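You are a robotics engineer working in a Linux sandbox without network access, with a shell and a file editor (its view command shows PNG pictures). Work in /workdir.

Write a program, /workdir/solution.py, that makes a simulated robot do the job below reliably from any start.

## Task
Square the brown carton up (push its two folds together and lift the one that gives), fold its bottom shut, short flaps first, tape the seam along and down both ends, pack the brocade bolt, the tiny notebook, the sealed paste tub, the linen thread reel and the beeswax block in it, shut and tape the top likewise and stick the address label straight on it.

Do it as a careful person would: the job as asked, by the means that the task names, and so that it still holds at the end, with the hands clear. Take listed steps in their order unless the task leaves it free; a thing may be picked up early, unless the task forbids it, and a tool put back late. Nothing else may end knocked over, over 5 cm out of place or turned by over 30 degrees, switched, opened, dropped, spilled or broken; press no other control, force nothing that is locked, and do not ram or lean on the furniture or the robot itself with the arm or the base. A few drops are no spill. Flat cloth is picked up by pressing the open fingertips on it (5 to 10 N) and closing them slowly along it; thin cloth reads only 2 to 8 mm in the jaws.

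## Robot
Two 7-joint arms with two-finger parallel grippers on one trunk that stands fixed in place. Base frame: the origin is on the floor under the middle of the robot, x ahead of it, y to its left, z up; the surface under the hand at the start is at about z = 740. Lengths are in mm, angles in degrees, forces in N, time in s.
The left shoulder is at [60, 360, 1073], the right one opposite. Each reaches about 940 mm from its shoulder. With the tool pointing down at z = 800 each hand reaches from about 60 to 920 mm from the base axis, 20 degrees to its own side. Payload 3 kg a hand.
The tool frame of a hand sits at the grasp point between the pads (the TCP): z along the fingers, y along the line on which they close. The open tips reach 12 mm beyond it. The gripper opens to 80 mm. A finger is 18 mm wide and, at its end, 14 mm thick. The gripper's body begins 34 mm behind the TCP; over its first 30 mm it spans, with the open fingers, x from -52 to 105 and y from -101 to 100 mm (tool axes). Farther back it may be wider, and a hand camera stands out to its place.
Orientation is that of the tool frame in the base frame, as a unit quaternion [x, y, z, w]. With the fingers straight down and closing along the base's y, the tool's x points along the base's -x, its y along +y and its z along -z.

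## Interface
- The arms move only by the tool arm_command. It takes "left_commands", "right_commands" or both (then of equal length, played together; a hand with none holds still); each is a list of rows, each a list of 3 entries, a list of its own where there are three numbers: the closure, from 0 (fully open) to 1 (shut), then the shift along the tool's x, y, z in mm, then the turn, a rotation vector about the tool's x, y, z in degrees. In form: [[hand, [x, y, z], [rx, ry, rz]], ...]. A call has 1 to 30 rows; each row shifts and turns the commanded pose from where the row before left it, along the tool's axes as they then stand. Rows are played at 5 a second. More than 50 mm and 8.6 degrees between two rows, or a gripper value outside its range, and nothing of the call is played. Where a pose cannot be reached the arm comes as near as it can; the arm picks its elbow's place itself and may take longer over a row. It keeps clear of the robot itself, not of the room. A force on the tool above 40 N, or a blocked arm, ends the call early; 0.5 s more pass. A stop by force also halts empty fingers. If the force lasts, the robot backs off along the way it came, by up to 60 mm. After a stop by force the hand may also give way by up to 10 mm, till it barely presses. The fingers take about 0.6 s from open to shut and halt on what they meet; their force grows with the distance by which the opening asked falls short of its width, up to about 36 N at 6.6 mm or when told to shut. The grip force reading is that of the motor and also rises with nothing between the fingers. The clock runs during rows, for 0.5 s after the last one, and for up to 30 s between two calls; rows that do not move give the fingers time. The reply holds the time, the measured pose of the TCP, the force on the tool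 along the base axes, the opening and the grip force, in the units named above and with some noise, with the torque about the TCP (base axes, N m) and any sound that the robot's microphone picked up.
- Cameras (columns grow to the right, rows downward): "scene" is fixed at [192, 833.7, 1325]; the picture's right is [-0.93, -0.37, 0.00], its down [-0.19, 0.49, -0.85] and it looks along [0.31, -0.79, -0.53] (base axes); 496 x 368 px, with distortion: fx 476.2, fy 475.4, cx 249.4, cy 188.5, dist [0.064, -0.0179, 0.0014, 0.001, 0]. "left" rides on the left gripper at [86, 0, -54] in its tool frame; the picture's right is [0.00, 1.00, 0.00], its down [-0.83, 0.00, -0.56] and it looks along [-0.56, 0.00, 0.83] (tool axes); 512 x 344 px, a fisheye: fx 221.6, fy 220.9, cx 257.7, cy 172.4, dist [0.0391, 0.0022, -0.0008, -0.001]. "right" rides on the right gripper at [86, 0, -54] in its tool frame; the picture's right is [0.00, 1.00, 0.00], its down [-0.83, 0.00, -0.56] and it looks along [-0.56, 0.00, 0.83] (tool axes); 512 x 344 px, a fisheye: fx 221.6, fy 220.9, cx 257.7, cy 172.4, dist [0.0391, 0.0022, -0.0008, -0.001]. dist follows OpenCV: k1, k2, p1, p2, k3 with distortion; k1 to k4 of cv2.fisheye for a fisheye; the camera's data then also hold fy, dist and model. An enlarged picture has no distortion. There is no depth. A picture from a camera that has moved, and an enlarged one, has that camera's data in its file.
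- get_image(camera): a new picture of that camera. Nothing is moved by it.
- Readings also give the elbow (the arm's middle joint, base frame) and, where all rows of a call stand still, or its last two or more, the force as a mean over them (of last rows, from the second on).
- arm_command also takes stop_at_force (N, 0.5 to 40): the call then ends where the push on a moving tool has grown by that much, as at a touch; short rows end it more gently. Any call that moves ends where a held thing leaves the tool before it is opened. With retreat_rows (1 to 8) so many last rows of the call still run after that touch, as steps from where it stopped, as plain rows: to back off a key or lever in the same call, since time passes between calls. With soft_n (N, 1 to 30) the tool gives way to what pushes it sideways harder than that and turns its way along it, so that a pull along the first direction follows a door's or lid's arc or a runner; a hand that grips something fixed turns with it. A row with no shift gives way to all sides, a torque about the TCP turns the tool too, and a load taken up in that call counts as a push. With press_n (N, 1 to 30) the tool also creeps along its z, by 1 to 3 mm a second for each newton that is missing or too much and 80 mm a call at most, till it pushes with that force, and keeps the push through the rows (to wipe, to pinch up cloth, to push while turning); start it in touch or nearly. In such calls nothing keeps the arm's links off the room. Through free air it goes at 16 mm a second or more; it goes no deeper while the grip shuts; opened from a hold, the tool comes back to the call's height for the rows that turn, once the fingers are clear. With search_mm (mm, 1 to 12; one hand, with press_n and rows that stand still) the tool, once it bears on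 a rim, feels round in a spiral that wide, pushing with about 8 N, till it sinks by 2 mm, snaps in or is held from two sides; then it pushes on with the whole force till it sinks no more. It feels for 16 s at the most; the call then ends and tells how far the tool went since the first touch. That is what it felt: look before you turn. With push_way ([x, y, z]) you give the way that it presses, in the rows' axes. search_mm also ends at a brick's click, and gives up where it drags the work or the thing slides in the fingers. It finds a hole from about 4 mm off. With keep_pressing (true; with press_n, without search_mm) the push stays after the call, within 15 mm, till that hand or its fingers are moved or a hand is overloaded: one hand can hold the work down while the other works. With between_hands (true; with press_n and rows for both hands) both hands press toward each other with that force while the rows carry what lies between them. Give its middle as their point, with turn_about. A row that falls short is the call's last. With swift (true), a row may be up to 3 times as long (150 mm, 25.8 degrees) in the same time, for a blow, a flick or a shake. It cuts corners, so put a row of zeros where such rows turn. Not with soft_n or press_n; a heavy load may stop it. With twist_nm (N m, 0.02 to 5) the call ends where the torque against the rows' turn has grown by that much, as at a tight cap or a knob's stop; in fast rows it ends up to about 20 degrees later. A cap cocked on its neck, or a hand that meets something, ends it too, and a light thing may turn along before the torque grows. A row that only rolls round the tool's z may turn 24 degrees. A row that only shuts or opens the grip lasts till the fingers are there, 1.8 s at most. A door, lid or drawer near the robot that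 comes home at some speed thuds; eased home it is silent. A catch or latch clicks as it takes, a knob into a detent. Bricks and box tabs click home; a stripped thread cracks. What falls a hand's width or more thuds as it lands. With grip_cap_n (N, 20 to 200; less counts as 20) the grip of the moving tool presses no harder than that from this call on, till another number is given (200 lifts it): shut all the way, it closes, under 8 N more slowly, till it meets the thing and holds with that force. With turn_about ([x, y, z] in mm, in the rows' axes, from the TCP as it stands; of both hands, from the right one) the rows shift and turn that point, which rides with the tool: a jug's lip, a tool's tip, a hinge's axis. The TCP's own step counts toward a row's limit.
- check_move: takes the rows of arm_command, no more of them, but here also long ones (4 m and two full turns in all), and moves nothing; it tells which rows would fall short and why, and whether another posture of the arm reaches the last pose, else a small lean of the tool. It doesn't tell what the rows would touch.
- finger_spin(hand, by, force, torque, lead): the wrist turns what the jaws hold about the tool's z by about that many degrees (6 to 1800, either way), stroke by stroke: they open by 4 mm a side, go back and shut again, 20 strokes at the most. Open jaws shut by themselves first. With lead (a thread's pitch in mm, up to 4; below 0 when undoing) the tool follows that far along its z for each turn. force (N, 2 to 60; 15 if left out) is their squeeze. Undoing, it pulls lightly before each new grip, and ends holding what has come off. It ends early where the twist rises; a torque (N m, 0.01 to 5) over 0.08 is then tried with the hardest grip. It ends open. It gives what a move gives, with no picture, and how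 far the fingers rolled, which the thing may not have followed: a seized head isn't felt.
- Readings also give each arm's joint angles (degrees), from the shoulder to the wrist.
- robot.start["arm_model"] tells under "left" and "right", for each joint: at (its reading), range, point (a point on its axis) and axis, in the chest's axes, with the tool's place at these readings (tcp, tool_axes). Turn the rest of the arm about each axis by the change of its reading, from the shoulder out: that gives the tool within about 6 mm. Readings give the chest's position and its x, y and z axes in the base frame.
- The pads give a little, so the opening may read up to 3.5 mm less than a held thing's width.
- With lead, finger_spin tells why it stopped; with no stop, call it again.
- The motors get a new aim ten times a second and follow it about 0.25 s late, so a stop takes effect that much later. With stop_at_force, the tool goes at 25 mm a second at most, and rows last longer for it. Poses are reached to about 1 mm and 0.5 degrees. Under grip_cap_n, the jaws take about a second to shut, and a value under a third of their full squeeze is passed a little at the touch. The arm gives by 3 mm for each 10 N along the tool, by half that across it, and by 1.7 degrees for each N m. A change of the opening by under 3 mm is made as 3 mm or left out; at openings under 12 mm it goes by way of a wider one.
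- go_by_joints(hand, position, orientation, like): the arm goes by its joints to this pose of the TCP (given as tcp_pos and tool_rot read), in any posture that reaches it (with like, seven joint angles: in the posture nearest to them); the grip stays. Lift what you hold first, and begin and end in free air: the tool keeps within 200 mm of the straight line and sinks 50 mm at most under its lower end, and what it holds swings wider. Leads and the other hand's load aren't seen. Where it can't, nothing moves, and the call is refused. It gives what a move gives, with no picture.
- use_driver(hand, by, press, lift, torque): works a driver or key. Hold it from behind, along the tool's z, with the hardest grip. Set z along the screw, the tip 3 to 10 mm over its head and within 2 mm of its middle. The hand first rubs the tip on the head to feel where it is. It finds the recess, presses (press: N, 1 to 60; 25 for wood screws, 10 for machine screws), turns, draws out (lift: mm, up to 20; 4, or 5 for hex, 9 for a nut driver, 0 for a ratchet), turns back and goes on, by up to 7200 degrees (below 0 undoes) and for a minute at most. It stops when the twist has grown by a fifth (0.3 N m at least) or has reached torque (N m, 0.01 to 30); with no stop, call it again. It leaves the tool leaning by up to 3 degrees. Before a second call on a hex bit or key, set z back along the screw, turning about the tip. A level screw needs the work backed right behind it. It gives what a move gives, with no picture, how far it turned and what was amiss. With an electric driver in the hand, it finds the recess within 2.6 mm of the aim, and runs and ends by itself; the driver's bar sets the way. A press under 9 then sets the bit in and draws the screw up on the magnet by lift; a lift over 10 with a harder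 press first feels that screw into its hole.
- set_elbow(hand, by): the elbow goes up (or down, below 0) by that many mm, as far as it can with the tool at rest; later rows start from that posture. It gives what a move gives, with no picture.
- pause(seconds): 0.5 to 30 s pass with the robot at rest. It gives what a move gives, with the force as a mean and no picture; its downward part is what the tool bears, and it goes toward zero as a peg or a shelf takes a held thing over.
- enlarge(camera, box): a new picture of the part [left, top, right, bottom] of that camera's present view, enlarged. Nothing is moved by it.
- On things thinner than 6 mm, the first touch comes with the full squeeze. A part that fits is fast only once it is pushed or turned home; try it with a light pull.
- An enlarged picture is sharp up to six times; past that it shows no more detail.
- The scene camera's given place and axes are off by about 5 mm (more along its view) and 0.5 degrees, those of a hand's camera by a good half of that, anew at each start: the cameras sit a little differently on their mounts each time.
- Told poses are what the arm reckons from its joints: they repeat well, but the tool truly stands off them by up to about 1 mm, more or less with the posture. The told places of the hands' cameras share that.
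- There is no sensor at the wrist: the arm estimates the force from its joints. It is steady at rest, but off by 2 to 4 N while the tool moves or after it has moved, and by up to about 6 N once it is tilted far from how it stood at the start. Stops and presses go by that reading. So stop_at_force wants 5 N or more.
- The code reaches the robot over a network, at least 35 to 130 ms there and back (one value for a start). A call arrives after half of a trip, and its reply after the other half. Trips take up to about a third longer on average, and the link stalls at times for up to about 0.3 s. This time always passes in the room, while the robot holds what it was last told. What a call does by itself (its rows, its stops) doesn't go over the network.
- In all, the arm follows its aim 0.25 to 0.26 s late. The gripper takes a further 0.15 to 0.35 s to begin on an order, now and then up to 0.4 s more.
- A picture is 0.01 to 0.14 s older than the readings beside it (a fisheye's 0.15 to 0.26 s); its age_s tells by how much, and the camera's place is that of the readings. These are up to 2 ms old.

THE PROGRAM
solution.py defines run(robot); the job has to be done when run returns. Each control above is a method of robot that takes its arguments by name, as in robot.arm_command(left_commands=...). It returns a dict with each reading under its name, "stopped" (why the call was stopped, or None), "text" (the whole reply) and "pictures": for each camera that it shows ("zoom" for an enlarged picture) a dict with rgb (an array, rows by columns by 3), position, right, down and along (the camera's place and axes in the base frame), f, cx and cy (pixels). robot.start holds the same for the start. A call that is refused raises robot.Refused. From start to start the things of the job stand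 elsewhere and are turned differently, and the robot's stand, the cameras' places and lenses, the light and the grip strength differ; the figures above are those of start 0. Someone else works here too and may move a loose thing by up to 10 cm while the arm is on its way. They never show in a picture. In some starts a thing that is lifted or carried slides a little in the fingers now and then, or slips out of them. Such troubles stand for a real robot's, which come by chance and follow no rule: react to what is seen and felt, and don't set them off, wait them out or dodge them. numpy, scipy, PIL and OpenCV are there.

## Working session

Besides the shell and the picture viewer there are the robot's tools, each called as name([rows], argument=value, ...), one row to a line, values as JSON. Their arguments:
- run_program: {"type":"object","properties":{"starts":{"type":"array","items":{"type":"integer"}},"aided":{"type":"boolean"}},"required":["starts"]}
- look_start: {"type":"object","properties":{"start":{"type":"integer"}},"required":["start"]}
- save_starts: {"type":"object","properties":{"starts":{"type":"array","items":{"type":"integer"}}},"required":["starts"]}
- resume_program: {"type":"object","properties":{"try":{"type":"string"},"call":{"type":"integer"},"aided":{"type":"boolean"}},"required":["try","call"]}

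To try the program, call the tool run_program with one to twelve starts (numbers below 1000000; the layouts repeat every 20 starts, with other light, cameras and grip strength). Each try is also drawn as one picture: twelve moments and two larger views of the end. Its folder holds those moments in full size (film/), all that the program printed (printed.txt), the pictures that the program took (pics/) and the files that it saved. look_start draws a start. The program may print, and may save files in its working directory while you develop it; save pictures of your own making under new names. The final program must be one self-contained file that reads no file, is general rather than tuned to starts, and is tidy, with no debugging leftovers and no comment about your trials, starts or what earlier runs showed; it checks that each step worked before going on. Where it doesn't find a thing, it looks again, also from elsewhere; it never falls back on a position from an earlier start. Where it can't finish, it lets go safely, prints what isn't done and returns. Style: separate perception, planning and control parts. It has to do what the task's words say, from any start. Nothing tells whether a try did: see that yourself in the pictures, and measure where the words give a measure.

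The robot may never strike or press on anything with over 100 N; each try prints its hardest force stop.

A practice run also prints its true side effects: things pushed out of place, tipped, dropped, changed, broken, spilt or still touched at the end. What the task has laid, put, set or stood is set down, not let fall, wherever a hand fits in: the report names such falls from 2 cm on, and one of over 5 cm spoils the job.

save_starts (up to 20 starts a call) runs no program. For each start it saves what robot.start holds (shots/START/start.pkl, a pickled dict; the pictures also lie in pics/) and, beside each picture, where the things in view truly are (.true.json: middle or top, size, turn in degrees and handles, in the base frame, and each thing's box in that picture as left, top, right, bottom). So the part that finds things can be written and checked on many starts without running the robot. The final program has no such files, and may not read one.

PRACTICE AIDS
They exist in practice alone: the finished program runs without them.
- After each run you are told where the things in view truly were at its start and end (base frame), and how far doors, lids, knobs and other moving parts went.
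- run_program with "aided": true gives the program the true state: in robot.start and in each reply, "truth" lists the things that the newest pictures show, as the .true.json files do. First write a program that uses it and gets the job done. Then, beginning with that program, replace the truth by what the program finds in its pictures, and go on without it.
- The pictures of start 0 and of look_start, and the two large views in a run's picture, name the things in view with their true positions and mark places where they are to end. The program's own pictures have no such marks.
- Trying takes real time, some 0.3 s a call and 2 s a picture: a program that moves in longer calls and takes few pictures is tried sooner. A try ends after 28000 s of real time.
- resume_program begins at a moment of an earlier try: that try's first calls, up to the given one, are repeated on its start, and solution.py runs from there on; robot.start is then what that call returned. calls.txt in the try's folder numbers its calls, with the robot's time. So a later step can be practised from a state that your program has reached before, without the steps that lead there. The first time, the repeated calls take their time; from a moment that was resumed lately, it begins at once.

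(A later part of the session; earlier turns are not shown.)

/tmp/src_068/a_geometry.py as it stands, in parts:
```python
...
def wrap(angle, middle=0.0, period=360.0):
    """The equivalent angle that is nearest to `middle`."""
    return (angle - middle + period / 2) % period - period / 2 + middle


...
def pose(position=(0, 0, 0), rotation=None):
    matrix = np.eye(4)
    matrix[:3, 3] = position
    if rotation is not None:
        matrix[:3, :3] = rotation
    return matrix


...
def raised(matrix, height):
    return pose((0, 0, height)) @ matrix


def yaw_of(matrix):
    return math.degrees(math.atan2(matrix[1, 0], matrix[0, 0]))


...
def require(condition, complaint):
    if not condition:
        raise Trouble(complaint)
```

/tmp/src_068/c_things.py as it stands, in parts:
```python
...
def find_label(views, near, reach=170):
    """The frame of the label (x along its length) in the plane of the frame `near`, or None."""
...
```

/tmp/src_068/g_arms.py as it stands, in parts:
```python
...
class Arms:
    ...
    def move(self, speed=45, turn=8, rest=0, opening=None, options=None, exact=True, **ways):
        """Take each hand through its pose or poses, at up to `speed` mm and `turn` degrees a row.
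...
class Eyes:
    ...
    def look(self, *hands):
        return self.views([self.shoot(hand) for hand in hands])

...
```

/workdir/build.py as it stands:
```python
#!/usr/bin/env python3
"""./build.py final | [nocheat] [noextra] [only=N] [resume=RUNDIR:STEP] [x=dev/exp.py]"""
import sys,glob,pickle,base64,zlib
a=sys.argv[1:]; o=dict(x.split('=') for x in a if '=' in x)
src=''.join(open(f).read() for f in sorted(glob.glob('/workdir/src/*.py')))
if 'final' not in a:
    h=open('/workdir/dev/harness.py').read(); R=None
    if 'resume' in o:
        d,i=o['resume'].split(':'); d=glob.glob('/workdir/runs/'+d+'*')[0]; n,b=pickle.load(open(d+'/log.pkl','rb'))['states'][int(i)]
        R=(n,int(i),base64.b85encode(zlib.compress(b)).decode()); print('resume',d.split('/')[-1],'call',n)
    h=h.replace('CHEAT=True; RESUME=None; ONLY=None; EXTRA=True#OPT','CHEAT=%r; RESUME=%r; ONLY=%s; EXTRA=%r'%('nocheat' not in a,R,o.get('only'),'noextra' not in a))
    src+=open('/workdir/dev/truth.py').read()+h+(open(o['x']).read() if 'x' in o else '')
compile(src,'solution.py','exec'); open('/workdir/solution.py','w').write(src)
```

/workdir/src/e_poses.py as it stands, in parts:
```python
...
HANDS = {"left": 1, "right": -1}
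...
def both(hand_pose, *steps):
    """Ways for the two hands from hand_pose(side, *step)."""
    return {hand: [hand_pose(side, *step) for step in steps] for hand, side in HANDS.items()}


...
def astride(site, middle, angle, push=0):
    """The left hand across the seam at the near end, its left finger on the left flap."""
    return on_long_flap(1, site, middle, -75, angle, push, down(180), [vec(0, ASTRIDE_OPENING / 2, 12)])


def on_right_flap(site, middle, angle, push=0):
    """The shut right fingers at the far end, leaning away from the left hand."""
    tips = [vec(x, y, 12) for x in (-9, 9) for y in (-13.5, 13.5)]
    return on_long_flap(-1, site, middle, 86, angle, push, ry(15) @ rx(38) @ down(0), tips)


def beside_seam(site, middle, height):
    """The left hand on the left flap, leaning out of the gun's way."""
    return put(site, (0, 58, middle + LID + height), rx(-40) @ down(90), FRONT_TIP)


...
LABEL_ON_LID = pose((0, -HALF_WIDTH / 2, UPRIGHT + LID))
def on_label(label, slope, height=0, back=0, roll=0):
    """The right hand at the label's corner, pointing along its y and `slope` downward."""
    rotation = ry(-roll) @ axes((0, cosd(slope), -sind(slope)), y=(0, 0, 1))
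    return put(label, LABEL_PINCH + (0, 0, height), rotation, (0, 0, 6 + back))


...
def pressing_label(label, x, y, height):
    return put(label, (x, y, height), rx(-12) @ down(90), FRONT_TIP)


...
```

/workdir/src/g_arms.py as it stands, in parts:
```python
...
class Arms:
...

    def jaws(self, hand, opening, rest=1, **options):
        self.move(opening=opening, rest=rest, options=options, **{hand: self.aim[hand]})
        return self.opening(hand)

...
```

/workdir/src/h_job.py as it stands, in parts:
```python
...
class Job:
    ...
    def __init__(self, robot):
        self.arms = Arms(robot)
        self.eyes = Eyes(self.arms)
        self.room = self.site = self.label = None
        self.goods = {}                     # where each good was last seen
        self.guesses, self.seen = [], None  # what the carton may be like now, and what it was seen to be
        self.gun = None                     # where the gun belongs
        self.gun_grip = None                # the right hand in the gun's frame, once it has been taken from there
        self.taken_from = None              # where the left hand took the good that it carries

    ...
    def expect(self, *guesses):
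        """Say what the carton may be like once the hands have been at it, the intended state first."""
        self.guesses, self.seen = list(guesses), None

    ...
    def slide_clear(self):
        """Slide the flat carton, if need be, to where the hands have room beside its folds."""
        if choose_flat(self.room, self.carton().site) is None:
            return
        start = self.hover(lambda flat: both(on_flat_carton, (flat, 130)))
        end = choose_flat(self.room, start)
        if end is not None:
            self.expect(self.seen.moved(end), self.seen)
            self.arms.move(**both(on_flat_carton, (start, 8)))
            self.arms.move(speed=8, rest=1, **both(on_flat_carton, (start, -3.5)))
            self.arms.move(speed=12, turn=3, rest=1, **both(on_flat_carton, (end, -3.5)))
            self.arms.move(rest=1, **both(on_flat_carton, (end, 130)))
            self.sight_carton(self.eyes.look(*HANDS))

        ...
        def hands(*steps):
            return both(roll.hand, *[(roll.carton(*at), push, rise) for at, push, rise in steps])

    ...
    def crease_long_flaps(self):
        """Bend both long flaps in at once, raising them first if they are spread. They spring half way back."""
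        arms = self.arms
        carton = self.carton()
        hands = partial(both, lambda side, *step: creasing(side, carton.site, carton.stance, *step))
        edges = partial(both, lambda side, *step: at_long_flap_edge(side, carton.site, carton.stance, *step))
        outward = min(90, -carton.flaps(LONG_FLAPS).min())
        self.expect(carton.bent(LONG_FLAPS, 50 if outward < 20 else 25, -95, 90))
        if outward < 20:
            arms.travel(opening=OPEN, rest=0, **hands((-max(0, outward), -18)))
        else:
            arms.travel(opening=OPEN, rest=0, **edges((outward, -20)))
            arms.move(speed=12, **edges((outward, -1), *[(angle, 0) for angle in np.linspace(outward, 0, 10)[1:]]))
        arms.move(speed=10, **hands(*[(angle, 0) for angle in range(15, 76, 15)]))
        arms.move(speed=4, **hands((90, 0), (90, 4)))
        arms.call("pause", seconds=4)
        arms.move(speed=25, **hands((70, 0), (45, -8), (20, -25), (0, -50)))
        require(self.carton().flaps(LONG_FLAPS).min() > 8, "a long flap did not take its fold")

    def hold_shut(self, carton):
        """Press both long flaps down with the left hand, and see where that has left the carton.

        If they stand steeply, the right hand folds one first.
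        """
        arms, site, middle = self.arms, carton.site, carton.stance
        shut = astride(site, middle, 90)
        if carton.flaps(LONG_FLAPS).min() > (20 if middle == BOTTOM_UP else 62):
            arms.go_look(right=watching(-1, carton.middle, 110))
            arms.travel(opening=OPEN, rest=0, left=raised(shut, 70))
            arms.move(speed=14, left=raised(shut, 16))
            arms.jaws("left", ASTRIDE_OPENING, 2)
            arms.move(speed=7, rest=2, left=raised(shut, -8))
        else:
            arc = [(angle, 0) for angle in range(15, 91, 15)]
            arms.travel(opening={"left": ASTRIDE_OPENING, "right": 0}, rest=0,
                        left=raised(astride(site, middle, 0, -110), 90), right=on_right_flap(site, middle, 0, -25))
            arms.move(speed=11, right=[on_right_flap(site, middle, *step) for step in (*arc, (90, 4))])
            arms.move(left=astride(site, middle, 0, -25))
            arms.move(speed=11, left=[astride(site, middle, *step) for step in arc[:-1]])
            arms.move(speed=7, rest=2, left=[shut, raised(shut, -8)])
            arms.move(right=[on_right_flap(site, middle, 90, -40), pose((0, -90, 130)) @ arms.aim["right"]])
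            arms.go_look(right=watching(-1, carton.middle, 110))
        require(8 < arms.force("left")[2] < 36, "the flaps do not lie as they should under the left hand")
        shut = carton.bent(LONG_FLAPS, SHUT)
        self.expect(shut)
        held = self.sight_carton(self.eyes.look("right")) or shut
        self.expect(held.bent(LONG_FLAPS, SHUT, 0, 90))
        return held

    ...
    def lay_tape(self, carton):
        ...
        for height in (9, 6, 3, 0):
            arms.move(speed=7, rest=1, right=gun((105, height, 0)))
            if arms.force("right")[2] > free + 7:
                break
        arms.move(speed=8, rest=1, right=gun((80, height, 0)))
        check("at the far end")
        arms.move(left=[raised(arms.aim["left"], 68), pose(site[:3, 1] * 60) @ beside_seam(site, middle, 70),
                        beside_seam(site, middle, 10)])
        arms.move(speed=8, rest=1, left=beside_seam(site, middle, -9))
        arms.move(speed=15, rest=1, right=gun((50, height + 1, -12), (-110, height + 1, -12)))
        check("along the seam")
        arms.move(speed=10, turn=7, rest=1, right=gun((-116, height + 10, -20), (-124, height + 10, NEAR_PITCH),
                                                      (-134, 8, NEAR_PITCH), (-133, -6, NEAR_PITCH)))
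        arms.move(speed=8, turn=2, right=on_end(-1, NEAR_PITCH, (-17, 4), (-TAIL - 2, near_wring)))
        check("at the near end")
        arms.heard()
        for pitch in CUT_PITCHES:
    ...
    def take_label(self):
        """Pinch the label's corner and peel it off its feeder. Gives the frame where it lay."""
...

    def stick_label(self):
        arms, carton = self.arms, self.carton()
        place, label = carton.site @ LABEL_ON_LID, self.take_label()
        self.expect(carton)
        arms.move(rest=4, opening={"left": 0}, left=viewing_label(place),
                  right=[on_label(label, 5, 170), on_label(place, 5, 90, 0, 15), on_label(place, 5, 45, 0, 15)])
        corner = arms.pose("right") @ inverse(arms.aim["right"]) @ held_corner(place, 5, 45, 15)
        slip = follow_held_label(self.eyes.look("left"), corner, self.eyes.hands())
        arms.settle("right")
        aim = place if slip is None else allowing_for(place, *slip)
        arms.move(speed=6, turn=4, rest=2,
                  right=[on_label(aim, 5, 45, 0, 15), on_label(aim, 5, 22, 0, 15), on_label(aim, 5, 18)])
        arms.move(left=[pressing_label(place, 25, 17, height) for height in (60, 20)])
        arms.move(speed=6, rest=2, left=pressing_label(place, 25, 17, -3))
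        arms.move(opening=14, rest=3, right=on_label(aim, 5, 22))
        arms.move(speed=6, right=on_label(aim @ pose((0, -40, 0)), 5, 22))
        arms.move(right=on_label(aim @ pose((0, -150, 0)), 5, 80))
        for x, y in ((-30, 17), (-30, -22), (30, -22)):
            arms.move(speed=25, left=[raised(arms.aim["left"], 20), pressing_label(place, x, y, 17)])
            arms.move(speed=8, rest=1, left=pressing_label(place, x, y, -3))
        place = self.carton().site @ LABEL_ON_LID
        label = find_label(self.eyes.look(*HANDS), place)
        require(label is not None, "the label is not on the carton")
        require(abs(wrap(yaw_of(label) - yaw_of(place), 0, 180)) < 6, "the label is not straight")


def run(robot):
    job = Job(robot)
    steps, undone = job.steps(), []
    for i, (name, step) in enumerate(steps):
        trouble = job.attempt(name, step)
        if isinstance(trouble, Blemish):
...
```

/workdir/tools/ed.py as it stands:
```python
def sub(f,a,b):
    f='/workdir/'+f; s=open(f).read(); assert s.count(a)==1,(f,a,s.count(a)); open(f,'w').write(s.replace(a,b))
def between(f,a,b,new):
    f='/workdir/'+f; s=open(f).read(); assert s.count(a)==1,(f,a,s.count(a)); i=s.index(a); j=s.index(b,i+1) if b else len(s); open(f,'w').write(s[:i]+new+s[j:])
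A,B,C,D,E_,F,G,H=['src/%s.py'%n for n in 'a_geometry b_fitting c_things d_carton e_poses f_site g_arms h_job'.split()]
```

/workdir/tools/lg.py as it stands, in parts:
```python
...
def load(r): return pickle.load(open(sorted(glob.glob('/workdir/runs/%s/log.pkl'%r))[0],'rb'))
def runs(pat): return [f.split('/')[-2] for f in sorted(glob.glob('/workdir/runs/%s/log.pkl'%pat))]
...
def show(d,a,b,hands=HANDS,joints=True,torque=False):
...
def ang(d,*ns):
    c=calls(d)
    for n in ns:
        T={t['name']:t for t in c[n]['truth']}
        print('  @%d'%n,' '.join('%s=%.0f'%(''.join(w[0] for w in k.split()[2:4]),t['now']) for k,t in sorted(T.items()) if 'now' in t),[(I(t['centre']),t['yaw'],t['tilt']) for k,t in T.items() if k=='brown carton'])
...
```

```bash
cd /workdir; python3 tools/lg.py 068_start223 251 255 | cut -c1-250; python3 tools/lg.py 068_start230 286 296 | cut -c1-250; grep -H "force" runs/06[3-8]*/printed.txt | cut -c6-140; python3 tools/dry20.py
```

```text
#251 t639 |R 572 147 1029 e(1 0 2;0) F(4 1 2) o22.1 heard: rip
#252 t640 |R 548 143 1029 e(1 1 2;0) F(4 0 3) o22.1 heard: rip
#253 t645 |L 427 181 869 e(0 -1 0;0) F(-2 0 0) o47.3 heard: rip
#254 t646 |L 427 182 860 e(0 0 9;0) F(-3 1 2) o47.3 
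    withdraw
#286 t723 |L 446 -16 1039 e(0 0 0;0) F(-1 1 1) o0.0 |R 406 -11 891 e(2 0 1;0) F(3 0 4) o0.0 
    label slip [ 2.3 -0.7 -2.1]
#288 t726 |R 403 -10 864 e(0 0 1;0) F(1 0 4) o0.0 
#289 t728 |L 468 43 878 e(1 0 0;0) F(-1 0 1) o0.0 
#290 t730 |L 468 42 859 e(1 0 4;0) F(-5 3 9) o0.0 
#291 t731 |R 403 -10 868 e(1 0 0;0) F(1 1 3) o14.1 
#292 t733 |R 407 -50 867 e(1 0 0;0) F(2 0 3) o14.1 
#293 t735 |R 419 -159 925 e(0 1 0;0) F(1 0 4) o14.1 
#294 t736 |L 413 39 875 e(1 0 0;0) F(0 1 0) o0.0 
#295 t738 |L 412 39 859 e(0 0 4;0) F(-1 1 1) o3.7 
    withdraw
063_start10/printed.txt:Trouble while trying to square the carton up: stopped in row 10 (left hand): the force on the tool passed its l
063_start10/printed.txt:Trouble while trying to square the carton up: stopped in row 7 (right hand): the force on the tool passed its l
063_start15/printed.txt:Trouble while trying to square the carton up: stopped in row 10 (left hand): the force on the tool passed its l
063_start19/printed.txt:Trouble while trying to fold its top shut: stopped in row 13 (left hand): the force on the tool passed its limi
063_start6/printed.txt:Trouble while trying to fold its top shut: stopped in row 13 (right hand): the force on the tool passed its limi
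065_start201/printed.txt:Trouble while trying to square the carton up: stopped in row 7 (right hand): the force on the tool passed its 
066_start204/printed.txt:stopped in row 3 (left hand): the force on the tool passed its limit at 40 N (the readings are from after the 
068_start223/printed.txt:Trouble while trying to tape its top: stopped in row 3 (left hand): the force on the tool passed its limit at 
068_start225/printed.txt:Trouble while trying to square the carton up: stopped in row 4 (right hand): the force on the tool passed its 
068_start226/printed.txt:Trouble while trying to square the carton up: stopped in row 3 (right hand): the force on the tool passed its 
068_start226/printed.txt:Trouble while trying to square the carton up: stopped in row 24 (right hand): the force on the tool passed its
068_start229/printed.txt:Trouble while trying to square the carton up: stopped in row 1 (right hand): the force on the tool passed its 
068_start229/printed.txt:Trouble while trying to square the carton up: stopped in row 27 (right hand): the force on the tool passed its
068_start229/printed.txt:Trouble while trying to square the carton up: stopped in row 25 (right hand): the force on the tool passed its
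068_start230/printed.txt:Trouble while trying to stick the label on: stopped in row 4 (left hand): the force on the tool passed its lim
068_start232/printed.txt:Trouble while trying to square the carton up: stopped in row 20 (right hand): the force on the tool passed its
0: 
1: 
2: [2 hull -1 r 539 -50 882] 
3: 
4: [7 hull -1 l 548 99 817] 
5: [2 reach 17 r 700 -47 996] 
6: 
7: 
8: 
9: [5 reach 20 r 680 -289 1045] [7 hull -3 l 664 146 817] [15 reach 19 r 682 -289 1030] 
10: 
11: 
12: [7 hull -1 l 476 155 817] 
13: 
14: 
15: 
16: 
17: 
18: 
19: 
```

```bash
cd /workdir; cat > /tmp/e.py <<'E'
exec(open('tools/ed.py').read())
sub(G,'''    def jaws(self, hand''','''    def press(self, rest=1, **ways):
        """Bring the hands onto something rigid, so slowly that they do not knock on it."""
        self.move(speed=3, rest=rest, **ways)

    def jaws(self, hand''')
sub(H,'''            self.arms.move(**both(on_flat_carton, (start, 8)))
            self.arms.move(speed=8, rest=1, **both(on_flat_carton, (start, -3.5)))
''','''            self.arms.move(**both(on_flat_carton, (start, 8)))
            self.arms.press(**both(on_flat_carton, (start, -3.5)))
''')
sub(H,'''            arms.move(speed=7, rest=2, left=raised(shut, -8))
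''','''            arms.press(2, left=raised(shut, -8))
''')
sub(H,'''            arc = [(angle, 0) for angle in range(15, 91, 15)]
''','''            arc = (15, 30, 45, 60, 78)
''')
sub(H,'''            arms.move(speed=11, right=[on_right_flap(site, middle, *step) for step in (*arc, (90, 4))])
''','''            arms.move(speed=11, right=[on_right_flap(site, middle, angle) for angle in arc])
            arms.press(0, right=on_right_flap(site, middle, 90, 4))
''')
sub(H,'''            arms.move(speed=11, left=[astride(site, middle, *step) for step in arc[:-1]])
            arms.move(speed=7, rest=2, left=[shut, raised(shut, -8)])
''','''            arms.move(speed=11, left=[astride(site, middle, angle) for angle in arc])
            arms.press(2, left=[shut, raised(shut, -8)])
''')
sub(H,'arms.move(speed=8, rest=1, left=beside_seam(site, middle, -9))','arms.press(left=beside_seam(site, middle, -9))')
sub(H,'arms.move(speed=4, **hands((90, 0), (90, 4)))','arms.press(0, **hands((90, 0), (90, 4)))')
between(H,'    def stick_label(self):','        arms.move(rest=4, opening={"left": 0}','''    def lay_label(self):
        """Hold the label just over its place, press its free end down with the left hand and let go."""
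        arms, carton = self.arms, self.carton()
        place, label = carton.site @ LABEL_ON_LID, self.take_label()
        self.expect(carton)
''')
between(H,'        arms.move(left=[pressing_label(place, 25, 17, height)','        require(abs(wrap(yaw_of(label)','''        arms.move(left=[pressing_label(place, 25, 17, height) for height in (60, 20)])
        arms.press(2, left=pressing_label(place, 25, 17, -3))
        self.label_laid = place
        arms.move(opening=14, rest=3, right=on_label(aim, 5, 22))
        arms.move(speed=6, right=on_label(aim @ pose((0, -40, 0)), 5, 22))
        arms.move(right=on_label(aim @ pose((0, -150, 0)), 5, 80))

    def stick_label(self):
        arms = self.arms
        if self.label_laid is None:
            self.lay_label()
        for x, y in ((-30, 17), (-30, -22), (30, -22)):
            arms.move(speed=25, left=[raised(arms.aim["left"], 18), pressing_label(self.label_laid, x, y, 12)])
            arms.press(left=pressing_label(self.label_laid, x, y, -3))
        self.label_laid = None
        place = self.carton().site @ LABEL_ON_LID
        label = find_label(self.eyes.look(*HANDS), place)
        require(label is not None, "the label is not on the carton")
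''')
sub(H,'''        self.taken_from = None              # where''','''        self.label_laid = None              # where the label lies on the carton, till it is pressed down all over
        self.taken_from = None              # where''')
E
python3 /tmp/e.py; ./build.py nocheat only=3
```

```text
(no output)
```

run_program(starts=[225,226,229,232,201,208], aided=true)

```text
start 225: the program ran to its end; ended at 164 s after 59 calls; force stops 3, the hardest at 48 N; side effects: none; picture: runs/069_start225/film.png
truly, at the start (base frame, mm): brown carton middle [608.0, 148.0, 742.0], turned -60.0 degrees; brocade bolt middle [766.0, 500.0, 758.0], turned -74.0 degrees; brown carton inside top [569.0, 126.0, 818.0], turned -60.0 degrees; tiny notebook middle [833.0, 419.0, 755.0], turned -80.0 degrees; sealed paste tub middle [731.0, 394.0, 765.0], turned -76.0 degrees; linen thread reel middle [630.0, 364.0, 765.0], turned -76.0 degrees; beeswax block middle [632.0, 462.0, 756.0], turned -68.0 degrees; address label middle [648.0, -397.0, 821.0], turned -78.0 degrees; brown carton back bottom flap middle [606.0, -26.0, 751.0], turned to 0.0 degrees (shut 90.0, open 0.0); brown carton right bottom flap middle [627.0, -55.0, 744.0], turned to -0.0 degrees (shut 90.0, open 0.0); brown carton front bottom flap middle [531.0, 104.0, 742.0], turned to 0.0 degrees (shut 90.0, open 0.0); brown carton left bottom flap middle [517.0, 136.0, 748.0], turned to 0.0 degrees (shut 90.0, open 0.0); brown carton back wall middle [683.0, 18.0, 751.0], turned to 178.0 degrees (shut 90.0, open 0.0); red tape gun middle [625.0, -245.0, 775.0], turned 12.0 degrees; goods board middle [714.0, 441.0, 743.0], turned -76.0 degrees; brown carton left wall middle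 [590.0, 178.0, 748.0], turned to 2.0 degrees (shut 90.0, open 0.0)
truly, at the end (base frame, mm): brown carton middle [549.0, 16.0, 745.0], turned -78.0 degrees; brocade bolt middle [766.0, 500.0, 758.0], turned -74.0 degrees; brown carton inside top [504.0, 8.0, 821.0], turned -78.0 degrees; tiny notebook middle [833.0, 419.0, 755.0], turned -80.0 degrees; sealed paste tub middle [731.0, 394.0, 765.0], turned -76.0 degrees; linen thread reel middle [630.0, 364.0, 765.0], turned -76.0 degrees; beeswax block middle [632.0, 462.0, 756.0], turned -68.0 degrees; address label middle [648.0, -397.0, 821.0], turned -78.0 degrees; brown carton back wall middle [576.0, -113.0, 820.0], turned to 152.7 degrees (shut 90.0, open 0.0); brown carton back top flap middle [663.0, -94.0, 821.0], turned to 0.3 degrees (shut 90.0, open 0.0); brown carton back bottom flap middle [489.0, -132.0, 818.0], turned to 0.1 degrees (shut 90.0, open 0.0); brown carton right wall middle [586.0, -157.0, 783.0], turned to 27.3 degrees (shut 90.0, open 0.0); brown carton left wall middle [539.0, 60.0, 782.0], turned to 27.3 degrees (shut 90.0, open 0.0); brown carton right top flap middle [669.0, -138.0, 785.0], turned to 1.2 degrees (shut 90.0, open 0.0); brown carton right bottom flap middle [503.0, -175.0, 781.0], turned to -0.5 degrees (shut 90.0, open 0.0); brown carton left top flap middle [622.0, 78.0, 783.0], turned to 0.2 degrees (shut 90.0, open 0.0)
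truly, parts that move: brown carton back bottom flap turns from 90 (shut) to 0 (open) degrees: 0 at the start, 0 to 0.1 on the way, 0.1 at the end; brown carton right bottom flap turns from 90 (shut) to 0 (open) degrees: -0 at the start, -0.5 to -0 on the way, -0.5 at the end; brown carton front bottom flap turns from 90 (shut) to 0 (open) degrees: 0 at the start, 0 to 1 on the way, 1 at the end; brown carton left bottom flap turns from 90 (shut) to 0 (open) degrees: 0 at the start, 0 to 0 on the way, 0 at the end; brown carton back wall turns from 90 (shut) to 0 (open) degrees: 178 at the start, 126.6 to 178 on the way, 152.7 at the end; brown carton left wall turns from 90 (shut) to 0 (open) degrees: 2 at the start, 2 to 53.4 on the way, 27.3 at the end; brown carton left top flap turns from 90 (shut) to 0 (open) degrees: 0 at the start, 0 to 0.2 on the way, 0.2 at the end; brown carton back top flap turns from 90 (shut) to 0 (open) degrees: 0 at the start, 0 to 0.3 on the way, 0.3 at the end
Trouble while trying to square the carton up: stopped in row 25 (left hand): the force on the tool passed its limit at 40 N (the readings are from after the stop); the commanded pose is now the measured one
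   (call 35)
Trouble while trying to square the carton up: stopped in row 26 (left hand): the force on the tool passed its limit at 40 N (the readings are from after the stop); the commanded pose is now the measured one
   (call 46)
Trouble while trying to square the carton up: stopped in row 16 (left hand): the force on the tool passed its limit at 48 N (the readings are from after the stop); the commanded pose is now the measured one
   (call 56)
FAILED step 1 square the carton up
clock 164 real 223

start 226: the program ran to its end; ended at 144 s after 52 calls; force stops 0; side effects: none; picture: runs/069_start226/film.png
truly, at the start (base frame, mm): brown carton middle [559.0, 60.0, 742.0], turned -101.0 degrees; brocade bolt middle [574.0, 503.0, 758.0], turned -19.0 degrees; brown carton inside top [515.0, 68.0, 818.0], turned -101.0 degrees; tiny notebook middle [679.0, 510.0, 755.0], turned -25.0 degrees; sealed paste tub middle [641.0, 412.0, 765.0], turned -21.0 degrees; linen thread reel middle [608.0, 313.0, 765.0], turned -21.0 degrees; beeswax block middle [528.0, 370.0, 756.0], turned -13.0 degrees; address label middle [536.0, -442.0, 821.0], turned -88.0 degrees; brown carton back wall middle [531.0, -87.0, 751.0], turned to 178.0 degrees (shut 90.0, open 0.0); brown carton back bottom flap middle [444.0, -71.0, 751.0], turned to 0.0 degrees (shut 90.0, open 0.0); brown carton right bottom flap middle [442.0, -106.0, 744.0], turned to -0.0 degrees (shut 90.0, open 0.0); brown carton back top flap middle [619.0, -104.0, 751.0], turned to 0.0 degrees (shut 90.0, open 0.0); brown carton front bottom flap middle [471.0, 76.0, 742.0], turned to 0.0 degrees (shut 90.0, open 0.0); brown carton left wall middle [565.0, 94.0, 748.0], turned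 to 2.0 degrees (shut 90.0, open 0.0); red tape gun middle [540.0, -289.0, 775.0], turned 2.0 degrees; brown carton left bottom flap middle [482.0, 110.0, 748.0], turned to 0.0 degrees (shut 90.0, open 0.0)
truly, at the end (base frame, mm): brown carton middle [406.0, 57.0, 866.0], turned -90.0 degrees; brocade bolt middle [574.0, 503.0, 758.0], turned -19.0 degrees; brown carton inside top [483.0, 57.0, 911.0], turned -90.0 degrees; tiny notebook middle [679.0, 510.0, 755.0], turned -25.0 degrees; sealed paste tub middle [641.0, 412.0, 765.0], turned -21.0 degrees; linen thread reel middle [608.0, 313.0, 765.0], turned -21.0 degrees; beeswax block middle [528.0, 370.0, 756.0], turned -13.0 degrees; address label middle [536.0, -442.0, 821.0], turned -88.0 degrees; brown carton right bottom flap middle [482.0, -55.0, 951.0], turned to -0.0 degrees (shut 90.0, open 0.0); brown carton left bottom flap middle [483.0, 168.0, 951.0], turned to 0.0 degrees (shut 90.0, open 0.0); brown carton front bottom flap middle [406.0, 57.0, 955.0], turned to 0.2 degrees (shut 90.0, open 0.0); brown carton back bottom flap middle [559.0, 56.0, 955.0], turned to 0.0 degrees (shut 90.0, open 0.0); brown carton right wall middle [482.0, -55.0, 866.0], turned to 89.4 degrees (shut 90.0, open 0.0); brown carton left wall middle [483.0, 168.0, 866.0], turned to 89.4 degrees (shut 90.0, open 0.0); brown carton back wall middle [559.0, 56.0, 866.0], turned to 90.6 degrees (shut 90.0, open 0.0); brown carton right top flap middle [482.0, -55.0, 782.0], turned to -0.0 degrees (shut 90.0, open 0.0)
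truly, parts that move: brown carton back wall turns from 90 (shut) to 0 (open) degrees: 178 at the start, 47.4 to 178 on the way, 90.6 at the end; brown carton back bottom flap turns from 90 (shut) to 0 (open) degrees: 0 at the start, 0 to 0 on the way, 0 at the end; brown carton right bottom flap turns from 90 (shut) to 0 (open) degrees: -0 at the start, -0 to -0 on the way, -0 at the end; brown carton back top flap turns from 90 (shut) to 0 (open) degrees: 0 at the start, 0 to 0 on the way, 0 at the end; brown carton front bottom flap turns from 90 (shut) to 0 (open) degrees: 0 at the start, 0 to 0.2 on the way, 0.2 at the end; brown carton left wall turns from 90 (shut) to 0 (open) degrees: 2 at the start, 2 to 98.9 on the way, 89.4 at the end; brown carton left bottom flap turns from 90 (shut) to 0 (open) degrees: 0 at the start, 0 to 0 on the way, 0 at the end; brown carton right wall turns from 90 (shut) to 0 (open) degrees: 2 at the start, 2 to 132.6 on the way, 89.4 at the end
all steps done
clock 144 real 183

start 229: the program ran to its end; ended at 140 s after 52 calls; force stops 0; side effects: none; picture: runs/069_start229/film.png
truly, at the start (base frame, mm): brown carton middle [670.0, 23.0, 742.0], turned -83.0 degrees; brocade bolt middle [714.0, 277.0, 758.0], turned 146.0 degrees; brown carton inside top [626.0, 17.0, 818.0], turned -83.0 degrees; tiny notebook middle [610.0, 296.0, 755.0], turned 140.0 degrees; sealed paste tub middle [672.0, 381.0, 765.0], turned 144.0 degrees; linen thread reel middle [729.0, 469.0, 765.0], turned 144.0 degrees; beeswax block middle [792.0, 394.0, 756.0], turned 152.0 degrees; address label middle [748.0, -477.0, 821.0], turned -93.0 degrees; brown carton back bottom flap middle [601.0, -137.0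, 751.0], turned to 0.0 degrees (shut 90.0, open 0.0); brown carton right bottom flap middle [609.0, -171.0, 744.0], turned to -0.0 degrees (shut 90.0, open 0.0); brown carton back wall middle [689.0, -126.0, 751.0], turned to 178.0 degrees (shut 90.0, open 0.0); brown carton right wall middle [693.0, -161.0, 744.0], turned to 2.0 degrees (shut 90.0, open 0.0); brown carton front bottom flap middle [582.0, 12.0, 742.0], turned to 0.0 degrees (shut 90.0, open 0.0); brown carton left bottom flap middle [582.0, 47.0, 748.0], turned to 0.0 degrees (shut 90.0, open 0.0); brown carton back top flap middle [777.0, -115.0, 751.0], turned to 0.0 degrees (shut 90.0, open 0.0); brown carton right top flap middle [778.0, -150.0, 744.0], turned to -0.0 degrees (shut 90.0, open 0.0)
truly, at the end (base frame, mm): brown carton middle [523.0, 37.0, 866.0], turned -90.0 degrees; brocade bolt middle [714.0, 277.0, 758.0], turned 146.0 degrees; brown carton inside top [600.0, 36.0, 911.0], turned -90.0 degrees; tiny notebook middle [610.0, 296.0, 755.0], turned 140.0 degrees; sealed paste tub middle [672.0, 381.0, 765.0], turned 144.0 degrees; address label middle [748.0, -477.0, 821.0], turned -93.0 degrees; brown carton left bottom flap middle [600.0, 147.0, 951.0], turned to 0.0 degrees (shut 90.0, open 0.0); brown carton right bottom flap middle [599.0, -76.0, 951.0], turned to -0.0 degrees (shut 90.0, open 0.0); brown carton back bottom flap middle [677.0, 34.0, 955.0], turned to 0.0 degrees (shut 90.0, open 0.0); brown carton front bottom flap middle [523.0, 37.0, 955.0], turned to 0.0 degrees (shut 90.0, open 0.0); brown carton left wall middle [600.0, 147.0, 866.0], turned to 89.3 degrees (shut 90.0, open 0.0); brown carton right wall middle [599.0, -76.0, 866.0], turned to 89.3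 degrees (shut 90.0, open 0.0); brown carton back wall middle [677.0, 34.0, 866.0], turned to 90.7 degrees (shut 90.0, open 0.0); brown carton left top flap middle [600.0, 147.0, 782.0], turned to 0.0 degrees (shut 90.0, open 0.0); brown carton right top flap middle [599.0, -76.0, 782.0], turned to -0.0 degrees (shut 90.0, open 0.0); brown carton back top flap middle [677.0, 34.0, 778.0], turned to 0.1 degrees (shut 90.0, open 0.0)
truly, parts that move: brown carton back bottom flap turns from 90 (shut) to 0 (open) degrees: 0 at the start, 0 to 0 on the way, 0 at the end; brown carton right bottom flap turns from 90 (shut) to 0 (open) degrees: -0 at the start, -0 to -0 on the way, -0 at the end; brown carton back wall turns from 90 (shut) to 0 (open) degrees: 178 at the start, 48.3 to 178 on the way, 90.7 at the end; brown carton right wall turns from 90 (shut) to 0 (open) degrees: 2 at the start, 2 to 131.7 on the way, 89.3 at the end; brown carton front bottom flap turns from 90 (shut) to 0 (open) degrees: 0 at the start, 0 to 0 on the way, 0 at the end; brown carton left bottom flap turns from 90 (shut) to 0 (open) degrees: 0 at the start, 0 to 0 on the way, 0 at the end; brown carton back top flap turns from 90 (shut) to 0 (open) degrees: 0 at the start, 0 to 0.1 on the way, 0.1 at the end; brown carton right top flap turns from 90 (shut) to 0 (open) degrees: -0 at the start, -0 to -0 on the way, -0 at the end
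all steps done
clock 140 real 176

start 232: the program ran to its end; ended at 192 s after 64 calls; force stops 1, the hardest at 40 N; side effects: none; picture: runs/069_start232/film.png
truly, at the start (base frame, mm): brown carton middle [484.0, 31.0, 742.0], turned -99.0 degrees; brocade bolt middle [643.0, 298.0, 758.0], turned -169.0 degrees; brown carton inside top [440.0, 38.0, 818.0], turned -99.0 degrees; tiny notebook middle [556.0, 239.0, 755.0], turned -175.0 degrees; sealed paste tub middle [540.0, 343.0, 765.0], turned -171.0 degrees; linen thread reel middle [520.0, 446.0, 765.0], turned -171.0 degrees; beeswax block middle [617.0, 435.0, 756.0], turned -163.0 degrees; address label middle [465.0, -479.0, 821.0], turned -96.0 degrees; brown carton back top flap middle [548.0, -131.0, 751.0], turned to 0.0 degrees (shut 90.0, open 0.0); brown carton back wall middle [460.0, -117.0, 751.0], turned to 178.0 degrees (shut 90.0, open 0.0); goods board middle [589.0, 355.0, 743.0], turned -171.0 degrees; red tape gun middle [490.0, -327.0, 775.0], turned -6.0 degrees; brown carton back bottom flap middle [373.0, -103.0, 751.0], turned to 0.0 degrees (shut 90.0, open 0.0); carton leaflet middle [808.0, -121.0, 873.0], turned -95.0 degrees; brown carton front top flap middle [572.0, 17.0, 742.0], turned to 0.0 degrees (shut 90.0, open 0.0); brown carton right bottom flap middle [371.0, -138.0, 744.0], turned to -0.0 degrees (shut 90.0, open 0.0)
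truly, at the end (base frame, mm): brown carton middle [364.0, 34.0, 866.0], turned -90.0 degrees; brocade bolt middle [643.0, 298.0, 758.0], turned -169.0 degrees; brown carton inside top [441.0, 34.0, 911.0], turned -90.0 degrees; tiny notebook middle [556.0, 239.0, 755.0], turned -175.0 degrees; sealed paste tub middle [540.0, 343.0, 765.0], turned -171.0 degrees; linen thread reel middle [520.0, 446.0, 765.0], turned -171.0 degrees; beeswax block middle [617.0, 435.0, 756.0], turned -163.0 degrees; address label middle [465.0, -479.0, 821.0], turned -96.0 degrees; brown carton left bottom flap middle [442.0, 146.0, 951.0], turned to -0.0 degrees (shut 90.0, open 0.0); brown carton right bottom flap middle [441.0, -77.0, 951.0], turned to -0.1 degrees (shut 90.0, open 0.0); brown carton back bottom flap middle [518.0, 35.0, 955.0], turned to 0.0 degrees (shut 90.0, open 0.0); brown carton front bottom flap middle [364.0, 34.0, 955.0], turned to 0.0 degrees (shut 90.0, open 0.0); brown carton left wall middle [442.0, 146.0, 866.0], turned to 90.2 degrees (shut 90.0, open 0.0); brown carton right wall middle [441.0, -77.0, 866.0], turned to 90.2 degrees (shut 90.0, open 0.0); brown carton back wall middle [518.0, 35.0, 866.0], turned to 89.8 degrees (shut 90.0, open 0.0); brown carton left top flap middle [442.0, 146.0, 782.0], turned to -0.0 degrees (shut 90.0, open 0.0)
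truly, parts that move: brown carton back top flap turns from 90 (shut) to 0 (open) degrees: 0 at the start, 0 to 0 on the way, 0 at the end; brown carton back wall turns from 90 (shut) to 0 (open) degrees: 178 at the start, 47.7 to 178 on the way, 89.8 at the end; brown carton back bottom flap turns from 90 (shut) to 0 (open) degrees: 0 at the start, 0 to 0 on the way, 0 at the end; brown carton front top flap turns from 90 (shut) to 0 (open) degrees: 0 at the start, 0 to 0 on the way, 0 at the end; brown carton right bottom flap turns from 90 (shut) to 0 (open) degrees: -0 at the start, -0.1 to -0 on the way, -0.1 at the end; brown carton front bottom flap turns from 90 (shut) to 0 (open) degrees: 0 at the start, 0 to 0 on the way, 0 at the end; brown carton left wall turns from 90 (shut) to 0 (open) degrees: 2 at the start, 2 to 99.5 on the way, 90.2 at the end; brown carton left bottom flap turns from 90 (shut) to 0 (open) degrees: 0 at the start, 0 to 0 on the way, -0 at the end
Trouble while trying to square the carton up: stopped in row 24 (left hand): the force on the tool passed its limit at 40 N (the readings are from after the stop); the commanded pose is now the measured one
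   (call 35)
all steps done
clock 191 real 230

start 201: the program ran to its end; ended at 142 s after 52 calls; force stops 0; side effects: none; picture: runs/069_start201/film.png
truly, at the start (base frame, mm): brown carton middle [636.0, 66.0, 742.0], turned -69.0 degrees; brocade bolt middle [642.0, 475.0, 758.0], turned 0.0 degrees; brown carton inside top [595.0, 50.0, 818.0], turned -69.0 degrees; tiny notebook middle [739.0, 516.0, 755.0], turned -6.0 degrees; sealed paste tub middle [734.0, 411.0, 765.0], turned -2.0 degrees; linen thread reel middle [735.0, 306.0, 765.0], turned -2.0 degrees; beeswax block middle [641.0, 334.0, 756.0], turned 6.0 degrees; address label middle [620.0, -453.0, 821.0], turned -90.0 degrees; brown carton back bottom flap middle [608.0, -106.0, 751.0], turned to 0.0 degrees (shut 90.0, open 0.0); brown carton right bottom flap middle [624.0, -138.0, 744.0], turned to -0.0 degrees (shut 90.0, open 0.0); brown carton front bottom flap middle [553.0, 33.0, 742.0], turned to 0.0 degrees (shut 90.0, open 0.0); red tape gun middle [631.0, -299.0, 775.0], turned 0.0 degrees; brown carton back wall middle [690.0, -74.0, 751.0], turned to 178.0 degrees (shut 90.0, open 0.0); brown carton left bottom flap middle [544.0, 68.0, 748.0], turned to 0.0 degrees (shut 90.0, open 0.0); goods board middle [684.0, 408.0, 743.0], turned -2.0 degrees; brown carton left wall middle [624.0, 98.0, 748.0], turned to 2.0 degrees (shut 90.0, open 0.0)
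truly, at the end (base frame, mm): brown carton middle [456.0, 31.0, 866.0], turned -90.0 degrees; brown carton inside top [533.0, 30.0, 911.0], turned -90.0 degrees; sealed paste tub middle [734.0, 411.0, 765.0], turned -2.0 degrees; linen thread reel middle [735.0, 306.0, 765.0], turned -2.0 degrees; beeswax block middle [641.0, 334.0, 756.0], turned 6.0 degrees; address label middle [620.0, -453.0, 821.0], turned -90.0 degrees; brown carton left bottom flap middle [534.0, 143.0, 951.0], turned to 0.0 degrees (shut 90.0, open 0.0); brown carton right bottom flap middle [533.0, -81.0, 951.0], turned to -0.0 degrees (shut 90.0, open 0.0); brown carton back bottom flap middle [610.0, 31.0, 955.0], turned to 0.0 degrees (shut 90.0, open 0.0); brown carton front bottom flap middle [456.0, 31.0, 955.0], turned to 0.0 degrees (shut 90.0, open 0.0); brown carton left wall middle [534.0, 143.0, 866.0], turned to 90.2 degrees (shut 90.0, open 0.0); brown carton right wall middle [533.0, -81.0, 866.0], turned to 90.2 degrees (shut 90.0, open 0.0); brown carton back wall middle [610.0, 31.0, 866.0], turned to 89.8 degrees (shut 90.0, open 0.0); brown carton left top flap middle [534.0, 143.0, 782.0], turned to 0.0 degrees (shut 90.0, open 0.0); brown carton right top flap middle [533.0, -81.0, 782.0], turned to -0.0 degrees (shut 90.0, open 0.0); brown carton back top flap middle [610.0, 31.0, 778.0], turned to 0.1 degrees (shut 90.0, open 0.0)
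truly, parts that move: brown carton back bottom flap turns from 90 (shut) to 0 (open) degrees: 0 at the start, 0 to 0 on the way, 0 at the end; brown carton right bottom flap turns from 90 (shut) to 0 (open) degrees: -0 at the start, -0 to -0 on the way, -0 at the end; brown carton front bottom flap turns from 90 (shut) to 0 (open) degrees: 0 at the start, 0 to 0 on the way, 0 at the end; brown carton back wall turns from 90 (shut) to 0 (open) degrees: 178 at the start, 47.7 to 178 on the way, 89.8 at the end; brown carton left bottom flap turns from 90 (shut) to 0 (open) degrees: 0 at the start, 0 to 0 on the way, 0 at the end; brown carton left wall turns from 90 (shut) to 0 (open) degrees: 2 at the start, 2 to 97.7 on the way, 90.2 at the end; brown carton left top flap turns from 90 (shut) to 0 (open) degrees: 0 at the start, 0 to 0 on the way, 0 at the end; brown carton back top flap turns from 90 (shut) to 0 (open) degrees: 0 at the start, 0 to 0.1 on the way, 0.1 at the end
all steps done
clock 142 real 178

start 208: the program ran to its end; ended at 154 s after 52 calls; force stops 0; side effects: none; picture: runs/069_start208/film.png
truly, at the start (base frame, mm): brown carton middle [559.0, 103.0, 742.0], turned -85.0 degrees; brocade bolt middle [663.0, 420.0, 758.0], turned -89.0 degrees; brown carton inside top [514.0, 99.0, 818.0], turned -85.0 degrees; tiny notebook middle [707.0, 324.0, 755.0], turned -95.0 degrees; sealed paste tub middle [602.0, 326.0, 765.0], turned -91.0 degrees; linen thread reel middle [496.0, 323.0, 765.0], turned -91.0 degrees; beeswax block middle [523.0, 418.0, 756.0], turned -83.0 degrees; address label middle [614.0, -414.0, 821.0], turned -95.0 degrees; brown carton back top flap middle [659.0, -40.0, 751.0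], turned to 0.0 degrees (shut 90.0, open 0.0); brown carton right top flap middle [658.0, -75.0, 744.0], turned to -0.0 degrees (shut 90.0, open 0.0); brown carton back wall middle [571.0, -47.0, 751.0], turned to 178.0 degrees (shut 90.0, open 0.0); brown carton right wall middle [573.0, -82.0, 744.0], turned to 2.0 degrees (shut 90.0, open 0.0); goods board middle [597.0, 376.0, 743.0], turned -91.0 degrees; brown carton front top flap middle [647.0, 110.0, 742.0], turned to 0.0 degrees (shut 90.0, open 0.0); brown carton back bottom flap middle [482.0, -54.0, 751.0], turned to 0.0 degrees (shut 90.0, open 0.0); red tape gun middle [637.0, -262.0, 775.0], turned -5.0 degrees
truly, at the end (base frame, mm): brown carton middle [432.0, 46.0, 866.0], turned -90.0 degrees; brocade bolt middle [663.0, 420.0, 758.0], turned -89.0 degrees; brown carton inside top [508.0, 47.0, 911.0], turned -90.0 degrees; tiny notebook middle [707.0, 324.0, 755.0], turned -95.0 degrees; sealed paste tub middle [602.0, 326.0, 765.0], turned -91.0 degrees; linen thread reel middle [496.0, 323.0, 765.0], turned -91.0 degrees; beeswax block middle [523.0, 418.0, 756.0], turned -83.0 degrees; address label middle [614.0, -414.0, 821.0], turned -95.0 degrees; brown carton left bottom flap middle [508.0, 157.0, 951.0], turned to 0.0 degrees (shut 90.0, open 0.0); brown carton right bottom flap middle [509.0, -66.0, 951.0], turned to -0.0 degrees (shut 90.0, open 0.0); brown carton back bottom flap middle [585.0, 45.0, 955.0], turned to 0.0 degrees (shut 90.0, open 0.0); brown carton front bottom flap middle [432.0, 46.0, 955.0], turned to 0.0 degrees (shut 90.0, open 0.0); brown carton left wall middle [508.0, 157.0, 866.0], turned to 89.1 degrees (shut 90.0, open 0.0); brown carton right wall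 middle [510.0, -66.0, 866.0], turned to 89.1 degrees (shut 90.0, open 0.0); brown carton back wall middle [585.0, 45.0, 866.0], turned to 90.9 degrees (shut 90.0, open 0.0); brown carton right top flap middle [509.0, -66.0, 782.0], turned to -0.0 degrees (shut 90.0, open 0.0)
truly, parts that move: brown carton back top flap turns from 90 (shut) to 0 (open) degrees: 0 at the start, 0 to 0 on the way, 0 at the end; brown carton right top flap turns from 90 (shut) to 0 (open) degrees: -0 at the start, -0 to -0 on the way, -0 at the end; brown carton back wall turns from 90 (shut) to 0 (open) degrees: 178 at the start, 46.5 to 178 on the way, 90.9 at the end; brown carton right wall turns from 90 (shut) to 0 (open) degrees: 2 at the start, 2 to 133.5 on the way, 89.1 at the end; brown carton front top flap turns from 90 (shut) to 0 (open) degrees: 0 at the start, 0 to 0 on the way, 0 at the end; brown carton back bottom flap turns from 90 (shut) to 0 (open) degrees: 0 at the start, 0 to 0 on the way, 0 at the end; brown carton left wall turns from 90 (shut) to 0 (open) degrees: 2 at the start, 2 to 98.2 on the way, 89.1 at the end; brown carton front bottom flap turns from 90 (shut) to 0 (open) degrees: 0 at the start, 0 to 0 on the way, 0 at the end
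all steps done
clock 154 real 206
```

```bash
cd /workdir; cat > /tmp/a.py <<'E'
exec(open('tools/lg.py').read())
for r in runs('069*'):
    d=load(r); print(r)
    show(d,35,38 if '225' not in r and '232' not in r else 35,joints=False,torque=True)
d=load('069_start225'); show(d,46,46,joints=False,torque=True);show(d,56,56,joints=False,torque=True); ang(d,29,36,47,57)
E
python3 /tmp/a.py | cut -c1-200
```

```text
069_start201
#35 t90 |L 547 150 755 e(0 3 -1;0) F(1 11 -3) o0.0 M(-0.25 0.31 0.07) |R 578 -110 888 e(1 -2 4;0) F(0 -2 8) o80.0 M(-0.36 -0.20 -0.21) 
#36 t94 |L 542 207 768 e(0 6 1;2) F(-2 13 3) o0.0 M(-1.33 -0.09 -0.02) |R 568 -24 900 e(1 -5 5;1) F(-2 -12 14) o80.0 M(-0.18 -0.08 -0.16) 
#37 t97 |L 517 414 990 e(0 0 0;0) F(1 0 -2) o0.0 M(0.00 0.11 -0.11) 
#38 t104 |R 558 51 862 e(0 -1 0;0) F(-1 0 3) o80.0 M(-0.08 -0.17 0.01) 
069_start208
#35 t93 |L 516 164 755 e(-2 1 -1;0) F(0 6 -2) o0.0 M(0.17 0.20 0.11) |R 636 -70 889 e(3 -3 5;0) F(3 -7 8) o79.9 M(0.13 0.32 0.21) 
#36 t98 |L 492 214 768 e(-2 4 1;2) F(-6 13 2) o0.0 M(-1.10 -0.79 0.15) |R 598 7 900 e(5 -6 5;1) F(6 -12 8) o79.9 M(-0.17 -0.01 0.00) 
#37 t101 |L 397 402 989 e(-1 1 -1;0) F(0 1 1) o0.0 M(0.06 -0.29 0.05) 
#38 t108 |R 562 76 862 e(1 0 0;0) F(3 -1 1) o79.7 M(0.23 0.17 0.09) 
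069_start225
#35 t91 |L 526 213 755 e(0 6 -1;6) F(2 1 -4) o9.8 M(0.12 0.27 -0.03) |R 567 -73 872 e(5 -25 -12;0) F(-1 -2 1) o80.0 M(-0.08 -0.27 0.01) 
    withdraw
069_start226
#35 t91 |L 478 158 755 e(0 3 -1;0) F(0 6 -3) o0.0 M(0.13 -0.25 -0.05) |R 469 -105 888 e(1 -2 4;0) F(0 -7 8) o80.2 M(0.28 -0.04 0.08) 
#36 t96 |L 481 214 767 e(0 6 0;2) F(1 16 2) o0.0 M(-1.52 -0.03 -0.02) |R 472 -18 900 e(1 -5 5;1) F(-3 -13 12) o80.2 M(-0.23 -0.18 0.02) 
#37 t99 |L 488 422 990 e(-1 1 0;0) F(0 0 0) o0.0 M(0.02 -0.22 0.05) 
#38 t106 |R 474 57 863 e(0 -1 0;0) F(1 -2 1) o79.8 M(0.28 -0.24 0.17) 
069_start229
#35 t87 |L 579 92 755 e(0 4 -1;0) F(0 4 -5) o0.0 M(0.18 0.10 -0.09) |R 579 -171 888 e(0 -2 4;0) F(-2 -8 8) o80.0 M(0.12 0.16 -0.14) 
#36 t92 |L 580 148 768 e(2 7 1;2) F(0 13 4) o0.0 M(-1.21 -0.22 0.17) |R 580 -85 900 e(1 -5 5;1) F(0 -15 8) o80.0 M(-0.30 0.22 -0.11) 
#37 t95 |L 579 356 990 e(0 0 0;0) F(1 0 -2) o0.0 M(0.08 0.04 0.08) 
#38 t102 |R 578 -9 863 e(0 -1 0;0) F(0 -2 0) o80.0 M(0.13 0.15 0.05) 
069_start232
#35 t91 |L 438 133 754 e(3 12 -2;10) F(-1 5 -2) o3.0 M(-0.26 0.12 -0.06) |R 393 -157 866 e(-3 -24 -18;0) F(1 -2 0) o80.1 M(0.06 -0.06 -0.06) 
    withdraw
#46 t127 |L 537 153 755 e(-2 5 -1;7) F(1 1 -2) o0.0 M(0.16 0.42 -0.06) |R 578 -131 872 e(4 -20 -10;0) F(-1 -1 2) o80.0 M(-0.15 -0.05 -0.07) 
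    withdraw
#56 t158 |L 541 111 754 e(1 -10 -6;1) F(1 -1 1) o0.0 M(0.07 0.31 -0.05) |R 586 -172 874 e(10 -60 -21;1) F(1 -2 2) o80.0 M(0.05 0.05 -0.10) 
    withdraw
  @29 bw=178 lb=0 lt=0 lw=2 rb=-0 rt=-0 rw=2 [('534 143 742', -82.0, 0)]
  @36 bb=0 bt=0 bw=127 lb=0 lt=0 lw=53 rb=-0 rt=-0 rw=53 [('545 91 743', -82.0, 0)]
  @47 bt=0 bw=127 lb=-0 lt=-0 lw=53 rb=-0 rt=-0 rw=53 [('553 32 744', -82.0, 1)]
  @57 bb=0 bt=0 bw=127 lt=0 lw=53 rb=-0 rt=1 rw=53 [('559 -10 745', -81.0, 0)]
```

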